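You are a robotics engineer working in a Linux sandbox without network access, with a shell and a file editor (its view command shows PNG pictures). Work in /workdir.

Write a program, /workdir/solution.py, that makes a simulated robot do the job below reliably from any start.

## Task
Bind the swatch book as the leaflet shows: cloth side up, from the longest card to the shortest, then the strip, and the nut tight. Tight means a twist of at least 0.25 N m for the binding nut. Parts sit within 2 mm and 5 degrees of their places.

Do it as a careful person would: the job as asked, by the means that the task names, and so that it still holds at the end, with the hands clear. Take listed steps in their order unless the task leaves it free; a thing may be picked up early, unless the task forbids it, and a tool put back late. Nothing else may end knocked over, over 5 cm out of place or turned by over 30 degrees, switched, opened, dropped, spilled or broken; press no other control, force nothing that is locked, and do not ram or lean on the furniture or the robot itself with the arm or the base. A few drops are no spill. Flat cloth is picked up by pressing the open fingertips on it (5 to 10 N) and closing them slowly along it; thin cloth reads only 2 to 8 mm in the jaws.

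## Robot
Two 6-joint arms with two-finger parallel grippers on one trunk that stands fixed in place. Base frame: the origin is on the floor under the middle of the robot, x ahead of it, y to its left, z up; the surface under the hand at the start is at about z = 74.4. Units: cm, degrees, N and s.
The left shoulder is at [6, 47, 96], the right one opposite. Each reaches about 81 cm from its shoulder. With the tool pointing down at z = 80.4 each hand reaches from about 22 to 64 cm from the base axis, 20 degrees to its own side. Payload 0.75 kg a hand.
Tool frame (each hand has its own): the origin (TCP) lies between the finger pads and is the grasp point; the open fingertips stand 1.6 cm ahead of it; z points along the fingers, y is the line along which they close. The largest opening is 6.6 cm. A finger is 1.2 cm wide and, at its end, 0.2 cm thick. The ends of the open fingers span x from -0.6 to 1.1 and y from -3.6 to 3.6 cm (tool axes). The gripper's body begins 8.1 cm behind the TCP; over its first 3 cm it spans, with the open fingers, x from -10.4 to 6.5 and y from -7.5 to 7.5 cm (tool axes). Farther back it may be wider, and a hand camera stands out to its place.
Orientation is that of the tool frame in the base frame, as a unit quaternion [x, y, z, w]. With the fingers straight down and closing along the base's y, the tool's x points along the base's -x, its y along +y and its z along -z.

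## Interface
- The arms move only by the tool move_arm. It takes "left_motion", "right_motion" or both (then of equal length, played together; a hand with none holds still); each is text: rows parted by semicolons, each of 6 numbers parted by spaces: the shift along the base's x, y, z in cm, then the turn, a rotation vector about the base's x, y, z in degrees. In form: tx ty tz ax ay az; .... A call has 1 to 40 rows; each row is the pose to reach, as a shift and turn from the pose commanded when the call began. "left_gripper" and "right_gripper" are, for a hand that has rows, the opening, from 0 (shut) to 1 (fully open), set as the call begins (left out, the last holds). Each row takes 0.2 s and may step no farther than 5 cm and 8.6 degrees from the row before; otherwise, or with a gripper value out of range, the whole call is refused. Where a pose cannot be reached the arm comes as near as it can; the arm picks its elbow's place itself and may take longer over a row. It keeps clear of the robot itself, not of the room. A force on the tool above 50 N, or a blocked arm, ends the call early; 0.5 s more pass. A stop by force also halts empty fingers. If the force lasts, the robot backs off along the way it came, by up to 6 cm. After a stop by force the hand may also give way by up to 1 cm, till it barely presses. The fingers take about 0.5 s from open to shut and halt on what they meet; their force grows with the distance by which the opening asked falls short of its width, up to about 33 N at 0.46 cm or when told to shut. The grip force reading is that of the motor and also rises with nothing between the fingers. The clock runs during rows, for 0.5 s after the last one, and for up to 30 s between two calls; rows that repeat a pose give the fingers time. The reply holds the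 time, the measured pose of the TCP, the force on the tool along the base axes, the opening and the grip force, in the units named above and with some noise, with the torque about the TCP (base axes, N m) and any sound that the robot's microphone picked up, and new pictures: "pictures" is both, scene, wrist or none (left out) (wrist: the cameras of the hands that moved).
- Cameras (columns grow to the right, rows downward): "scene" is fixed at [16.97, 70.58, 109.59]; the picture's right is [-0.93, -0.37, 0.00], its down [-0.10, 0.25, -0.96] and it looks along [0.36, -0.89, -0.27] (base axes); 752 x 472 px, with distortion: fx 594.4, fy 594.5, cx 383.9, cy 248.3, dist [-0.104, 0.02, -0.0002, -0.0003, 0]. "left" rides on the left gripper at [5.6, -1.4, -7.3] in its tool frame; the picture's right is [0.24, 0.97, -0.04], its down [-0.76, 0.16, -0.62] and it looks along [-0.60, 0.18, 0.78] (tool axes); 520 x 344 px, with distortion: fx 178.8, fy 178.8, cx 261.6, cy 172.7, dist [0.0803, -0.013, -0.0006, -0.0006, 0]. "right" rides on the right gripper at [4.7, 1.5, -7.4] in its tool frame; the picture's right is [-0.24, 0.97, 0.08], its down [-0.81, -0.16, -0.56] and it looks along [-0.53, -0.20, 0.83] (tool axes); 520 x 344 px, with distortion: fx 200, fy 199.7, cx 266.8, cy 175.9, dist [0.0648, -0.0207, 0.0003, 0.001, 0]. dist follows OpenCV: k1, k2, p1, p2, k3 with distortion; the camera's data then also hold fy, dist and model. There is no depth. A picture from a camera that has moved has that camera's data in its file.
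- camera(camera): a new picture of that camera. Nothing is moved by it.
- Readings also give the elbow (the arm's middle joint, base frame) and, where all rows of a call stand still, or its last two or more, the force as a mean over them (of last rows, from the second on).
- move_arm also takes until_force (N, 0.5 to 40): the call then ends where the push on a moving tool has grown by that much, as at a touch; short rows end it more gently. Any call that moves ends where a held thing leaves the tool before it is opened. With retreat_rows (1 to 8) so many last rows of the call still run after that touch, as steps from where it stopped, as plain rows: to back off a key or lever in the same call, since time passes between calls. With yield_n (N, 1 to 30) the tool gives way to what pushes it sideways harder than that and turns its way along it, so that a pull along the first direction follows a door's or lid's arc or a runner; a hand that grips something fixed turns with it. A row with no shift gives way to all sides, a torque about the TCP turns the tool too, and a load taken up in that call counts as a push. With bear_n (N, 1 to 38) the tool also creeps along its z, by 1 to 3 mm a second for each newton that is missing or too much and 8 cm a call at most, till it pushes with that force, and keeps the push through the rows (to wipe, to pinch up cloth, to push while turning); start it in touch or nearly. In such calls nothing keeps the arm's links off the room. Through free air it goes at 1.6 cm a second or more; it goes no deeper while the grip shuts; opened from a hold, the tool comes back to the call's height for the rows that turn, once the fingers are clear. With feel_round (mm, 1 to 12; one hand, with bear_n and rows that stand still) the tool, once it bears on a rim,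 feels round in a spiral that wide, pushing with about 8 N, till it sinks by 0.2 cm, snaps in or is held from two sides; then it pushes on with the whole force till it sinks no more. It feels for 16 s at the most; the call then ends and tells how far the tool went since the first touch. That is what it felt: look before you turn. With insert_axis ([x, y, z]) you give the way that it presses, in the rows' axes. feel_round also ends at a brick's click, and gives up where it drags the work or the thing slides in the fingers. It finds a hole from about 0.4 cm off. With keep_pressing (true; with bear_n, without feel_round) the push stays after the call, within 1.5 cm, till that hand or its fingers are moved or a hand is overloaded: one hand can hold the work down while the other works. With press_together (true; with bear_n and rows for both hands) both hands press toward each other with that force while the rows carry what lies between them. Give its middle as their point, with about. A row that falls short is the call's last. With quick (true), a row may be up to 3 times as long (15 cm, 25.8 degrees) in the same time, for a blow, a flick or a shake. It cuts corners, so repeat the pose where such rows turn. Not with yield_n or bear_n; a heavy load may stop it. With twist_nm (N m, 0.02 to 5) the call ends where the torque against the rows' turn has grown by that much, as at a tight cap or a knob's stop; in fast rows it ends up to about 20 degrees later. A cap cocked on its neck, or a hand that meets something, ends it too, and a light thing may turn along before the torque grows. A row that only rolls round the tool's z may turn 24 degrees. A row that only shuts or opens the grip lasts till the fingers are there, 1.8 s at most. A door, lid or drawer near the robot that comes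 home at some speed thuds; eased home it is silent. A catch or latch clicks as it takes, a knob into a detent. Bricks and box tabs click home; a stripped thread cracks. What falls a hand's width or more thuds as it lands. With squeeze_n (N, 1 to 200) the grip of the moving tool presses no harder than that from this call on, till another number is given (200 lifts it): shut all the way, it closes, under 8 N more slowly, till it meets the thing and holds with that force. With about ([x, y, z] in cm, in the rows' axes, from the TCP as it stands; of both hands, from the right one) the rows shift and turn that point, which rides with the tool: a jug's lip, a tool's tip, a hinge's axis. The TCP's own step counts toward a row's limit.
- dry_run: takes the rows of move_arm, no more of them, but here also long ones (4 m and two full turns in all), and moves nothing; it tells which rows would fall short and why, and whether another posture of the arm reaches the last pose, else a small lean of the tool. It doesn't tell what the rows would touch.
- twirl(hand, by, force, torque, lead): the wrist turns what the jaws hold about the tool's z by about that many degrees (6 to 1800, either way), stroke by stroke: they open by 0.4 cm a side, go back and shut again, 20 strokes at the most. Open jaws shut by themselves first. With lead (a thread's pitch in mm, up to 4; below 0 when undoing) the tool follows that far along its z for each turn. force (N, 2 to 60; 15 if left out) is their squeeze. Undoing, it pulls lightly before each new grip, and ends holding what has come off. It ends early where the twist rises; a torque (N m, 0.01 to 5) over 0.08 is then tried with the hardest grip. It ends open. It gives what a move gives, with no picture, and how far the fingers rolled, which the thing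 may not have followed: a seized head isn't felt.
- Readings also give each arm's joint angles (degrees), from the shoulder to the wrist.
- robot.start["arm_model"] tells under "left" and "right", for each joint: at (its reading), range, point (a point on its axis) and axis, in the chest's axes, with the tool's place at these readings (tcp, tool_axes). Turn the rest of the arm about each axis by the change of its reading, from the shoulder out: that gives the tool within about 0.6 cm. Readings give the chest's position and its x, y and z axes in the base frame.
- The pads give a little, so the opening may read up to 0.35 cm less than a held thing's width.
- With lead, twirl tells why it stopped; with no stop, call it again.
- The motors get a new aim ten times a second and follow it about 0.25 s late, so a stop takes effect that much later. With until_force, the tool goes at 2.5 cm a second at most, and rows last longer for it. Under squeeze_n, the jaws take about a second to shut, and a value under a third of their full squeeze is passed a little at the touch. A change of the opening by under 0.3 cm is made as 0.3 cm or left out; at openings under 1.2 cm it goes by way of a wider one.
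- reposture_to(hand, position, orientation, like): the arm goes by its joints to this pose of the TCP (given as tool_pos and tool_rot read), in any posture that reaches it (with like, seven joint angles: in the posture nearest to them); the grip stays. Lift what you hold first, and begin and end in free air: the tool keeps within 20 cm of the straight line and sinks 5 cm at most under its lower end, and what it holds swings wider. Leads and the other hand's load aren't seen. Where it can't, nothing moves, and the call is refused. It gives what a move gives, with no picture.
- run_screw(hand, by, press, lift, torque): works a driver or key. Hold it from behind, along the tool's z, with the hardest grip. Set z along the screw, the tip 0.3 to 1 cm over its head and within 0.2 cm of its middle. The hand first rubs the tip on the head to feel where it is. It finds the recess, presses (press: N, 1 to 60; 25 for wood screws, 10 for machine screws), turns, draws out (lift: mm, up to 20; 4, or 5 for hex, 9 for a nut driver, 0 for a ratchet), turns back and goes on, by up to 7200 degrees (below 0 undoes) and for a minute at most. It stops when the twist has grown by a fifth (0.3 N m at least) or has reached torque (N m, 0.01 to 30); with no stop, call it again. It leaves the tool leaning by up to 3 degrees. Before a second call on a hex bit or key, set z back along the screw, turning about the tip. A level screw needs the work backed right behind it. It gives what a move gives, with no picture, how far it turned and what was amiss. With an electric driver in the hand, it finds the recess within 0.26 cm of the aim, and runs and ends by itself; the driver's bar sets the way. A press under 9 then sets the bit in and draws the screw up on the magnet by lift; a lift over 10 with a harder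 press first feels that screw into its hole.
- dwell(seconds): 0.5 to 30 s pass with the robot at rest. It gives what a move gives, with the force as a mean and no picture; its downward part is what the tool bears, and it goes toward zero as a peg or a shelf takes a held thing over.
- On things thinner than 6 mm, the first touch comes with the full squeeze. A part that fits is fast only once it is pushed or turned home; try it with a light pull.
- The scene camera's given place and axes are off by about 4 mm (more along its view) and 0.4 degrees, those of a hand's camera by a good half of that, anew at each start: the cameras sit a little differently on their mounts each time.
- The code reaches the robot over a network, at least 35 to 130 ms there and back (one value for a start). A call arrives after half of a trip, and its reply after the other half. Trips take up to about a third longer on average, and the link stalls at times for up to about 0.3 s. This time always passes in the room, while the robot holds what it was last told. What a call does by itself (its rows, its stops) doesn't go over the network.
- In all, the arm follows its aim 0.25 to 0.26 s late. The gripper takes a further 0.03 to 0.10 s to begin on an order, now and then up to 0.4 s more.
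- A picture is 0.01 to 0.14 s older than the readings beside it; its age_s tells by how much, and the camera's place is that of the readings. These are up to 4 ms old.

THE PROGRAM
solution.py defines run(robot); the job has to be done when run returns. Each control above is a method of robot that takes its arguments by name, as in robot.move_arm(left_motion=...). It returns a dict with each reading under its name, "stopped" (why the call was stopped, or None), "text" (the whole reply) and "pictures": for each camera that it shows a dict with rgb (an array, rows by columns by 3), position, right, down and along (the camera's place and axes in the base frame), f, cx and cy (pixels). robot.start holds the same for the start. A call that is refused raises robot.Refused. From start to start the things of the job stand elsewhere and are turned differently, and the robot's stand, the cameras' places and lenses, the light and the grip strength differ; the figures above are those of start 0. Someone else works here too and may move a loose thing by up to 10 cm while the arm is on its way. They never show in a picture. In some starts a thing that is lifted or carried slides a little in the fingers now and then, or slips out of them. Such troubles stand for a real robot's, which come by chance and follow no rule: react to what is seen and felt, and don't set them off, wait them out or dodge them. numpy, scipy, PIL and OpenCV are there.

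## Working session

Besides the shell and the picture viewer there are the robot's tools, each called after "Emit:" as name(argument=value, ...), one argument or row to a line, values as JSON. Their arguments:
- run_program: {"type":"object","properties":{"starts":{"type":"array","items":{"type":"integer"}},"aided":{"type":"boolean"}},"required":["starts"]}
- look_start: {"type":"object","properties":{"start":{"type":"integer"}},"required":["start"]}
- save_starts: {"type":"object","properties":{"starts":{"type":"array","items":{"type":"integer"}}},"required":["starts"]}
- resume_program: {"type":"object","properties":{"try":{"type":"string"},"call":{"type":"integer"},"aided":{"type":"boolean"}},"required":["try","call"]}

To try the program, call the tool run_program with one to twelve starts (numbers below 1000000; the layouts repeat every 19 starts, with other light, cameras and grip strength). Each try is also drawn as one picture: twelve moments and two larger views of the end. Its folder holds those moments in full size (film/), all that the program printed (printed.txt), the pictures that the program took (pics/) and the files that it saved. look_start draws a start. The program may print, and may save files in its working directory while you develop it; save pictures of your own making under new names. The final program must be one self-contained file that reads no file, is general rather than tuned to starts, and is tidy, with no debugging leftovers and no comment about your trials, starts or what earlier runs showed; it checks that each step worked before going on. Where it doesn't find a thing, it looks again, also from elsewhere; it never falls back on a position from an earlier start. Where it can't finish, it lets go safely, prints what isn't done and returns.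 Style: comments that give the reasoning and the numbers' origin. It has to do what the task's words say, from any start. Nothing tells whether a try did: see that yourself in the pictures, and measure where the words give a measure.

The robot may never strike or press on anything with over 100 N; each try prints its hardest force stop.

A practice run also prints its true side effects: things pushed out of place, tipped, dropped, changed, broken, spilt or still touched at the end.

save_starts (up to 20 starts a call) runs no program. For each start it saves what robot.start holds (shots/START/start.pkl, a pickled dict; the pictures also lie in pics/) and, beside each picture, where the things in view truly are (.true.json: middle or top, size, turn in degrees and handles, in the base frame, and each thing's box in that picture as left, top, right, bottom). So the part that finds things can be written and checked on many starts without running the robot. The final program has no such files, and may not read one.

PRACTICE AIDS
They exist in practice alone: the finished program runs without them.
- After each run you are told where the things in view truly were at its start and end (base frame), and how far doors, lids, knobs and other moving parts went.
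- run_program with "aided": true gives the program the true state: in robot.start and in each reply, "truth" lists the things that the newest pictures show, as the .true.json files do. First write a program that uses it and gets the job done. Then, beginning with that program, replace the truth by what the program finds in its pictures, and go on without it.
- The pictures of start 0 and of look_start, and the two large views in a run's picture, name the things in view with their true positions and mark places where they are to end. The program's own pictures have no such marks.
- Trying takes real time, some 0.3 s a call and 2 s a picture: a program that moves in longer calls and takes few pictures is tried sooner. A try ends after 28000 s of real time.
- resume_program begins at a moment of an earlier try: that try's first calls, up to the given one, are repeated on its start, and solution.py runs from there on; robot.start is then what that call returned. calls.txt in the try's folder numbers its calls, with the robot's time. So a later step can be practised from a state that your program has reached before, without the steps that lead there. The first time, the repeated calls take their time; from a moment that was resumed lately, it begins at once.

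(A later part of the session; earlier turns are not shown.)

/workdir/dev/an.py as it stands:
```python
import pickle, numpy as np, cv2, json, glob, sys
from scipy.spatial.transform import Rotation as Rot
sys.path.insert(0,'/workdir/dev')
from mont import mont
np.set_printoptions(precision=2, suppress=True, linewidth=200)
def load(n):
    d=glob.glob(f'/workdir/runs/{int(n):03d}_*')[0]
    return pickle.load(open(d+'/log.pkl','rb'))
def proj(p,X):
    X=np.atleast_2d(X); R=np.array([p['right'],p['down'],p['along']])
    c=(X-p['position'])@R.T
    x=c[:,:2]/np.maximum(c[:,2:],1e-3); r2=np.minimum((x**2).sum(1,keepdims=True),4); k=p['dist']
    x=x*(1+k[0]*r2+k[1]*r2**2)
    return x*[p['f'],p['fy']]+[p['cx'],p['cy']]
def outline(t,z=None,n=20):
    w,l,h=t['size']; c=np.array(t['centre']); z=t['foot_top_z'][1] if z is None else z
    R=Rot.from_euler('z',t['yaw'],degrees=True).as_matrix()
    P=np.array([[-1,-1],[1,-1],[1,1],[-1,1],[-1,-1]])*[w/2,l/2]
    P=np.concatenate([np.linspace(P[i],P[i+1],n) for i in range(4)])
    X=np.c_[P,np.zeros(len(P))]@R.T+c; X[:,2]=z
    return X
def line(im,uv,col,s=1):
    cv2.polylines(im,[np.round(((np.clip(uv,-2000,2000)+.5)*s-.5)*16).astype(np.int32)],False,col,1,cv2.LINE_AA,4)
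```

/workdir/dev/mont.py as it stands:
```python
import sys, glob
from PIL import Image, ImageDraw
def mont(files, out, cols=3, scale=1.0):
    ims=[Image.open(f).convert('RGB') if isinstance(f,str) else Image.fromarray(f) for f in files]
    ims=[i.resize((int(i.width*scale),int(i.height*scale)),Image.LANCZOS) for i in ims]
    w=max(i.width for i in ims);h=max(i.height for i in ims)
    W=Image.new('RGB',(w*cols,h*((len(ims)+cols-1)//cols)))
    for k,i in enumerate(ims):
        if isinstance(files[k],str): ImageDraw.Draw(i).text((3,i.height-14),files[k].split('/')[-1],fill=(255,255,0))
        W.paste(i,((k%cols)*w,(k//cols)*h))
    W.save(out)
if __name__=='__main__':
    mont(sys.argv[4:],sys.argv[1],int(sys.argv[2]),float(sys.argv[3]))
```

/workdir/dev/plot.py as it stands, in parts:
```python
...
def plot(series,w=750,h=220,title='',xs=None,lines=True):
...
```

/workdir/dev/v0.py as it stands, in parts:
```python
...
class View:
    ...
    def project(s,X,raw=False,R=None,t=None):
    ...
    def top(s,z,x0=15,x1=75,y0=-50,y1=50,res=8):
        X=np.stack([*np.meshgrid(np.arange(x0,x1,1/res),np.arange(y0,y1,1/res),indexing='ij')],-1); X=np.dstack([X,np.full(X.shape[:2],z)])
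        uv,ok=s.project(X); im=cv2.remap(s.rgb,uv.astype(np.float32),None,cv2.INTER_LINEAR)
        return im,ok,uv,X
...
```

View /workdir/v/a.png

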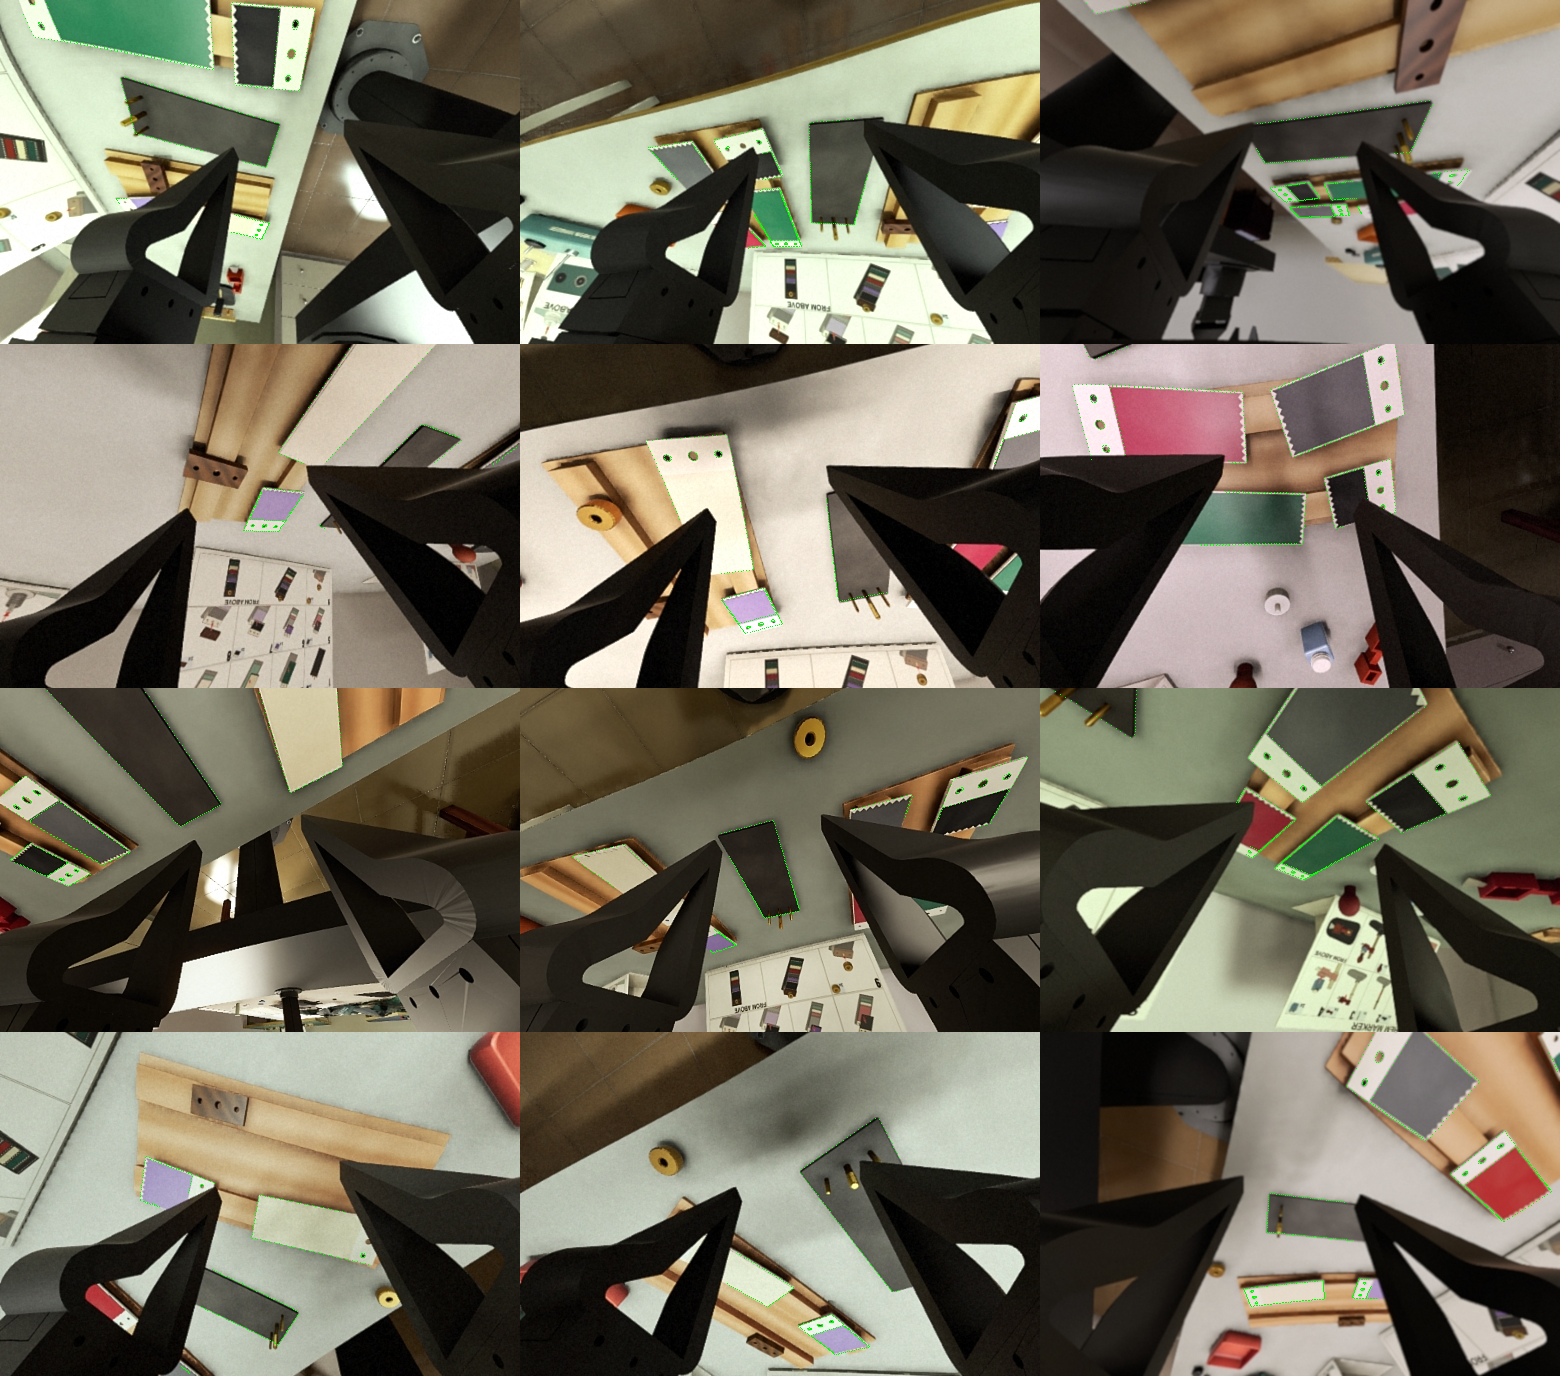

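```bash
cd /workdir/dev && cat > a9.py <<'EOF'
from an import *; from e0 import *; from plot import *
res=pickle.load(open('/tmp/ba.pkl','rb')); rows=[]
for st,(VV,TH,s) in res.items():
  for h in ('right','left'):
    V=[v for v in VV if v.hand==h and v.sd[:3].max()<.08 and v.sd[3:].max()<.005]
    D=np.array([v.d for v in V]);J=np.array([v.J for v in V]);Rt=np.array([v.tool[1] for v in V]);Q=np.array([v.q for v in V]); Z=0*D[:,:3]
    W=np.r_[[10]*3,[200]*3]
    for name,n,f in [('j+cam',9,lambda x:J@x[:6]/57.3+np.c_[Rt@x[6:9],Z]),('j+cam+base',12,lambda x:J@x[:6]/57.3+np.c_[Rt@x[6:9]+x[9:12],Z]),('+rot',15,lambda x:J@x[:6]/57.3+np.c_[Rt@x[6:9]+x[9:12],Rt@x[12:15]/57.3])]:
        r=least_squares(lambda x:np.r_[((f(x)-D)*W).ravel(),x*.1],np.zeros(n),loss='cauchy'); E=D-f(r.x)
        print(st,h,len(V),name.ljust(10),r.x,'res',1.48*np.median(np.abs(E),0)*[1,1,1,57,57,57])
    dq=np.degrees(np.linalg.solve(J,(D-np.c_[Rt@r.x[6:9]+r.x[9:12],Rt@r.x[12:15]/57.3])[...,None])[...,0])
    rows.append(np.hstack([plot([np.clip(dq[:,j],np.median(dq[:,j])-3,np.median(dq[:,j])+3)],xs=np.degrees(Q[:,k]),w=260,h=170,lines=False,title=f'{j}/{k}') for j,k in enumerate([0,1,2,5,5,5])]))
    if st==22: print(np.c_[D[:,:3],np.degrees(D[:,3:])][[0,1,2,3,4,5,-3,-2,-1]])
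cv2.imwrite('/workdir/v/a.png',np.vstack(rows)[...,::-1])
EOF
python3 a9.py
```

```text
19 right 22 j+cam      [ 1.5  -0.18  0.4  -3.16 -1.29 -0.74  0.21 -0.09  0.19] res [0.05 0.1  0.04 0.15 0.19 0.2 ]
19 right 22 j+cam+base [ 1.16  0.07 -0.59 -3.16 -0.59 -1.1   0.22 -0.12  0.01 -0.38  0.04 -0.46] res [0.03 0.06 0.03 0.17 0.15 0.14]
19 right 22 +rot       [ 1.14  0.06 -0.62 -3.16 -0.56 -0.61  0.23 -0.12 -0.   -0.4   0.05 -0.48  0.05 -0.01 -0.52] res [0.03 0.06 0.03 0.13 0.16 0.15]
19 left 17 j+cam      [ 0.83  0.97 -0.95 -2.68  0.55  0.5   0.05 -0.04 -0.81] res [0.04 0.04 0.06 0.13 0.12 0.11]
19 left 17 j+cam+base [ 0.74  0.3   0.04 -2.69  0.27  0.42  0.08 -0.06 -0.56  0.11 -0.29  0.11] res [0.04 0.05 0.05 0.14 0.06 0.09]
19 left 17 +rot       [ 0.73  0.29  0.01 -2.67  0.32  0.23  0.08 -0.05 -0.56  0.11 -0.29  0.09 -0.04 -0.03 -0.17] res [0.04 0.05 0.04 0.11 0.06 0.09]
22 right 23 j+cam      [-0.19 -0.07 -0.01  0.93 -0.36 -2.47 -0.01 -0.09  0.19] res [0.05 0.07 0.05 0.14 0.28 0.03]
22 right 23 j+cam+base [-0.14  0.39 -0.51  0.93 -0.33 -2.42 -0.06 -0.05  0.1  -0.1  -0.21  0.09] res [0.04 0.05 0.04 0.12 0.27 0.03]
22 right 23 +rot       [-0.11  0.67 -0.64  0.92 -0.14 -0.77 -0.05 -0.05  0.07 -0.05 -0.18  0.25 -0.2  -0.4  -1.62] res [0.04 0.05 0.04 0.19 0.33 0.04]
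[[ 0.04  0.23 -0.09  1.02  0.33  2.17]
 [-0.07  0.17 -0.11  0.63  0.44  2.21]
 [ 0.04  0.19 -0.07  0.88  0.44  1.85]
 [-0.01  0.06 -0.19 -0.36  0.14  1.75]
 [ 0.25  0.33 -0.02 -0.36 -0.15  1.57]
 [ 0.1   0.06 -0.1   1.04  0.58  2.22]
 [-0.05  0.05 -0.17  0.93 -0.14  2.01]
 [-0.05  0.07 -0.17  0.91 -0.08  1.93]
 [-0.04  0.09 -0.13  0.9   0.04  1.9 ]]
22 left 29 j+cam      [ 1.68  0.01  0.27 -3.89 -2.11 -0.94 -0.1  -0.04 -0.01] res [0.09 0.06 0.06 0.23 0.28 0.14]
22 left 29 j+cam+base [ 0.93  0.06  0.07 -3.92 -1.94 -1.68 -0.1   0.06 -0.14 -0.57 -0.49 -0.19] res [0.05 0.05 0.06 0.14 0.27 0.1 ]
22 left 29 +rot       [ 0.92  0.05  0.06 -3.87 -1.93  0.31 -0.1   0.06 -0.14 -0.56 -0.49 -0.19 -0.05 -0.08  2.01] res [0.05 0.05 0.06 0.22 0.22 0.11]
[[ 0.59 -0.33 -0.06  1.48 -3.67 -2.7 ]
 [ 0.32 -0.46 -0.05  3.   -3.4  -3.51]
 [ 0.19 -0.37 -0.17  2.43 -3.62 -2.87]
 [ 0.36 -0.52 -0.16  1.47 -3.99 -3.24]
 [ 0.32 -0.69 -0.21  0.7  -4.2  -2.97]
 [ 0.31 -0.43 -0.07  1.4  -3.72 -3.54]
 [ 0.24 -0.67 -0.18  0.54 -4.27 -4.  ]
 [ 0.22 -0.69 -0.2   0.59 -4.35 -3.99]
 [ 0.29 -0.64 -0.13  0.65 -3.98 -3.83]]
26 right 24 j+cam      [-0.04 -0.83  1.12  1.84 -2.37 -3.39  0.06 -0.05  0.58] res [0.05 0.17 0.07 0.1  0.11 0.05]
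26 right 24 j+cam+base [-0.56  0.12 -0.38  1.81 -1.86 -3.92 -0.01 -0.11  0.52 -0.72 -0.    0.06] res [0.03 0.05 0.03 0.11 0.15 0.06]
26 right 24 +rot       [-0.61  0.02 -0.37  1.98 -1.9  -2.12 -0.02 -0.11  0.55 -0.72 -0.03  0.    0.24  0.03 -1.88] res [0.03 0.05 0.05 0.07 0.08 0.04]
26 left 26 j+cam      [ 1.92  0.45  0.1  -4.86 -1.64  0.94 -0.33 -0.13 -0.14] res [0.07 0.06 0.05 0.17 0.22 0.23]
26 left 26 j+cam+base [ 1.68 -0.49  0.97 -4.86 -1.53  0.7  -0.33 -0.04  0.05  0.   -0.47 -0.25] res [0.06 0.1  0.04 0.18 0.2  0.24]
26 left 26 +rot       [ 1.69 -0.5   1.01 -4.83 -1.58  0.18 -0.33 -0.04  0.06  0.01 -0.47 -0.23 -0.05 -0.02 -0.52] res [0.06 0.1  0.04 0.2  0.17 0.22]
32 right 23 j+cam      [-0.71  0.34 -0.7   1.42  1.45  2.88  0.08  0.11 -0.3 ] res [0.04 0.05 0.05 0.34 0.11 0.07]
32 right 23 j+cam+base [-0.74 -0.28 -0.16  1.43  1.55  2.85  0.1   0.1  -0.4   0.13  0.2  -0.38] res [0.04 0.05 0.06 0.36 0.11 0.07]
32 right 23 +rot       [-0.75 -0.27 -0.17  1.43  1.57  1.66  0.11  0.09 -0.4   0.12  0.21 -0.38 -0.02 -0.06  1.18] res [0.04 0.05 0.06 0.4  0.11 0.07]
32 left 28 j+cam      [-0.25  0.23 -0.5  -0.39  1.31  0.03 -0.27  0.31  0.85] res [0.03 0.05 0.07 0.18 0.19 0.06]
32 left 28 j+cam+base [ 0.03 -0.48  0.2  -0.37  1.35  0.3  -0.25  0.31  0.62  0.38 -0.07 -0.49] res [0.03 0.06 0.02 0.17 0.2  0.06]
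32 left 28 +rot       [ 0.02 -0.49  0.19 -0.37  1.34  0.53 -0.25  0.31  0.63  0.37 -0.06 -0.5  -0.01  0.06  0.24] res [0.03 0.06 0.02 0.18 0.14 0.07]
```

View /workdir/v/a.png

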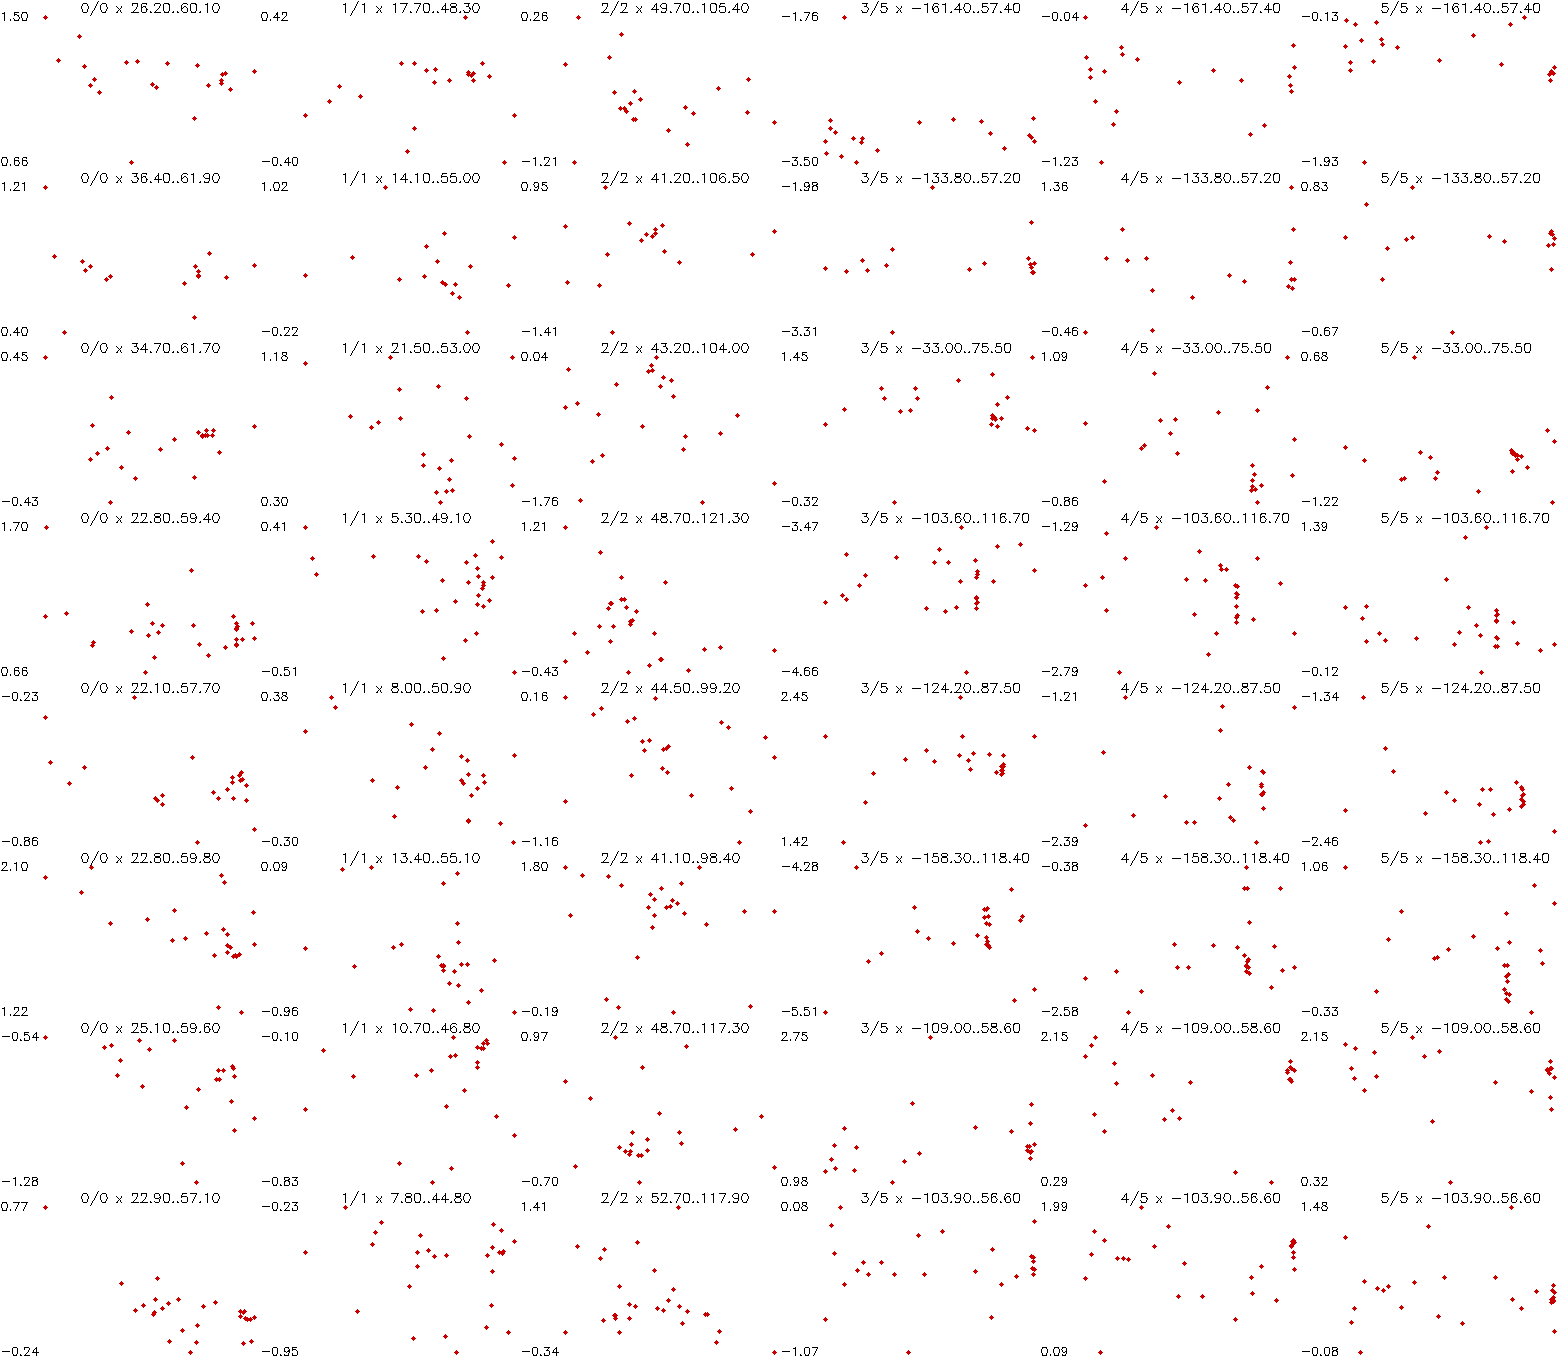

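```bash
cd /workdir/dev
cat > a10.py <<'EOF'
from an import *; from e0 import *
res=pickle.load(open('/tmp/ba.pkl','rb')); ims=[]
def grid(im,x0,y0,r):
    im=im.astype(np.uint8).copy()
    for k in range(-20,20):
        u=int(round((k*.5-y0)*r)); v=int(round((k*.5-x0)*r)); l=14 if k%2==0 else 6
        if 0<=u<im.shape[1]: im[:l,u]=(255,0,0); im[-l:,u]=(255,0,0)
        if 0<=v<im.shape[0]: im[v,:l]=(255,0,0); im[v,-l:]=(255,0,0)
    return im
r=60
for st in (22,32):
  VV,TH,s=res[st]
  for k in ('black','book'):
    R,t=TH[k]
    x0=-5.7 if k=='black' else -3
    P=np.dstack([*np.meshgrid(np.arange(x0,x0+7.6,1/r),np.arange(-4,4,1/r),indexing='ij')]); P=np.dstack([P,0*P[...,0]])
    acc=0;W=0
    for v in VV:
        d=np.linalg.norm(v.t-t)
        if d>24 or v.sd[:3].max()>.08: continue
        uv,ok=v.project(P*s@R.T+t); w=ok[...,None]/d**4; acc=acc+cv2.remap(v.rgb,uv.astype(np.float32),None,cv2.INTER_CUBIC)*w; W=W+w
    ims.append(grid(acc/(W+1e-12),x0,-4,r))
  R,t=TH['book']; best=None
  for x in [0]:
    A=np.dstack([*np.meshgrid(np.arange(5,-2.6,-1/r),np.arange(-4,4,1/r),indexing='ij')]); P=np.dstack([0*A[...,0]+x,A[...,1],A[...,0]])
    acc=0;W=0
    for v in VV:
        d=np.linalg.norm(v.t-t); c=(v.t-t)@R
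        if v.sd[:3].max()>.08 or abs(c[0])<.5*d or c[0]>0: continue
        uv,ok=v.project(P*s@R.T+t); w=ok[...,None]/d**4; acc=acc+cv2.remap(v.rgb,uv.astype(np.float32),None,cv2.INTER_CUBIC)*w; W=W+w
    ims.append(grid(acc/(W+1e-12),-5,-4,r))
mont(ims,'/workdir/v/a.png',3)
ims=[]
for st,(VV,TH,s) in res.items():
    acc=0;W=0
    for v in VV:
        if v.sd[:3].max()>.1: continue
        im,ok,uv,X=v.top(TH['green'][1][2],x0=22,x1=72,y0=-40,y1=40,res=9.5); w=ok[...,None]*((v.t[2]-76)/np.linalg.norm(X-v.t,axis=2,keepdims=True))**30; acc=acc+im*w;W=W+w
    ims.append((acc/(W+1e-30)).astype(np.uint8)[::-1,::-1])
mont(ims,'/workdir/v/b.png',2)
EOF
python3 a10.py
```

```text
Traceback (most recent call last):
  File "/workdir/dev/a10.py", line 22, in <module>
    ims.append(grid(acc/(W+1e-12),x0,-4,r))
               ~~~~^^^^^^^^^^^^^^^^^^^^^^^
  File "/workdir/dev/a10.py", line 4, in grid
    im=im.astype(np.uint8).copy()
       ^^^^^^^^^
AttributeError: 'float' object has no attribute 'astype'
```

View /workdir/v/a.png

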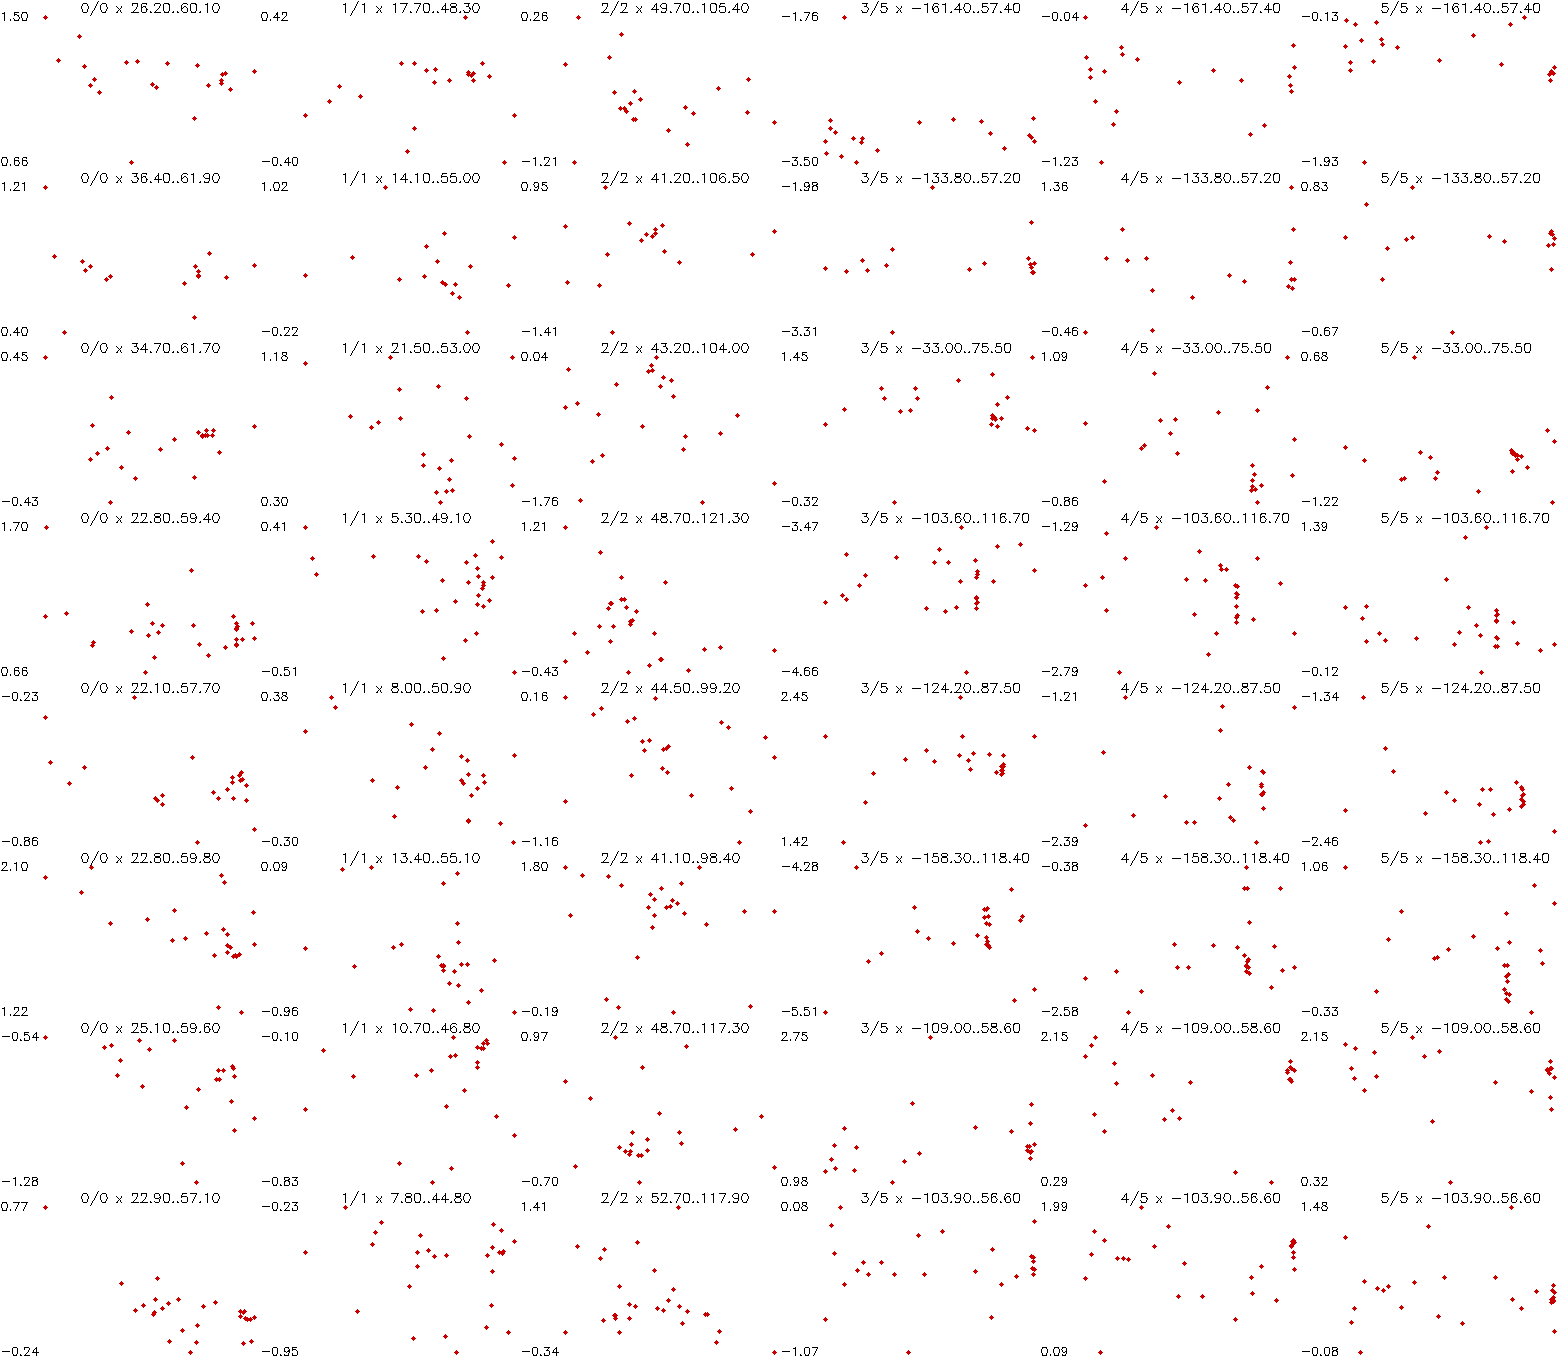

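```bash
cd /workdir/dev && sed -i 's/ or c\[0\]>0: continue/ or (c[0]>0 and st==22): continue/; s/abs(c\[0\])<.5\*d/abs(c[0])<.4*d/; s/for st in (22,32):/for st in (22,19):/' a10.py && python3 a10.py && echo ok
```

```text
Traceback (most recent call last):
  File "/workdir/dev/a10.py", line 22, in <module>
    ims.append(grid(acc/(W+1e-12),x0,-4,r))
               ~~~~^^^^^^^^^^^^^^^^^^^^^^^
  File "/workdir/dev/a10.py", line 4, in grid
    im=im.astype(np.uint8).copy()
       ^^^^^^^^^
AttributeError: 'float' object has no attribute 'astype'
```

```bash
cd /workdir/dev && sed -i 's/if d>24 or/if d>34 or/; s/for st in (22,19):/for st in (32,19):/; s/d\*\*4/(d\/15)**8/g' a10.py && python3 a10.py && echo ok
```

```text
ok
```

```bash
cd /workdir; ls dev runs; wc -l dev/*.py
```

```text
dev:
a10.py
a3.py
a5.py
a5b.py
a6.py
a7.py
a8.py
a9.py
an.py
base0.py
e0.py
e1.py
e2.py
e3.py
e4.py
e5.py
kin0.py
mont.py
plot.py
rec.py
v0.py

runs:
002_start0
003_start0
003_start1
004_start0
005_start0
005_start3
005_start7
006_start19
006_start22
006_start26
006_start32
   40 dev/a10.py
   20 dev/a3.py
   31 dev/a5.py
   11 dev/a5b.py
   16 dev/a6.py
   26 dev/a7.py
   69 dev/a8.py
   14 dev/a9.py
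   23 dev/an.py
   26 dev/base0.py
   39 dev/e0.py
    9 dev/e1.py
   13 dev/e2.py
   32 dev/e3.py
   27 dev/e4.py
   24 dev/e5.py
   26 dev/kin0.py
   13 dev/mont.py
   13 dev/plot.py
   24 dev/rec.py
   72 dev/v0.py
  568 total
```

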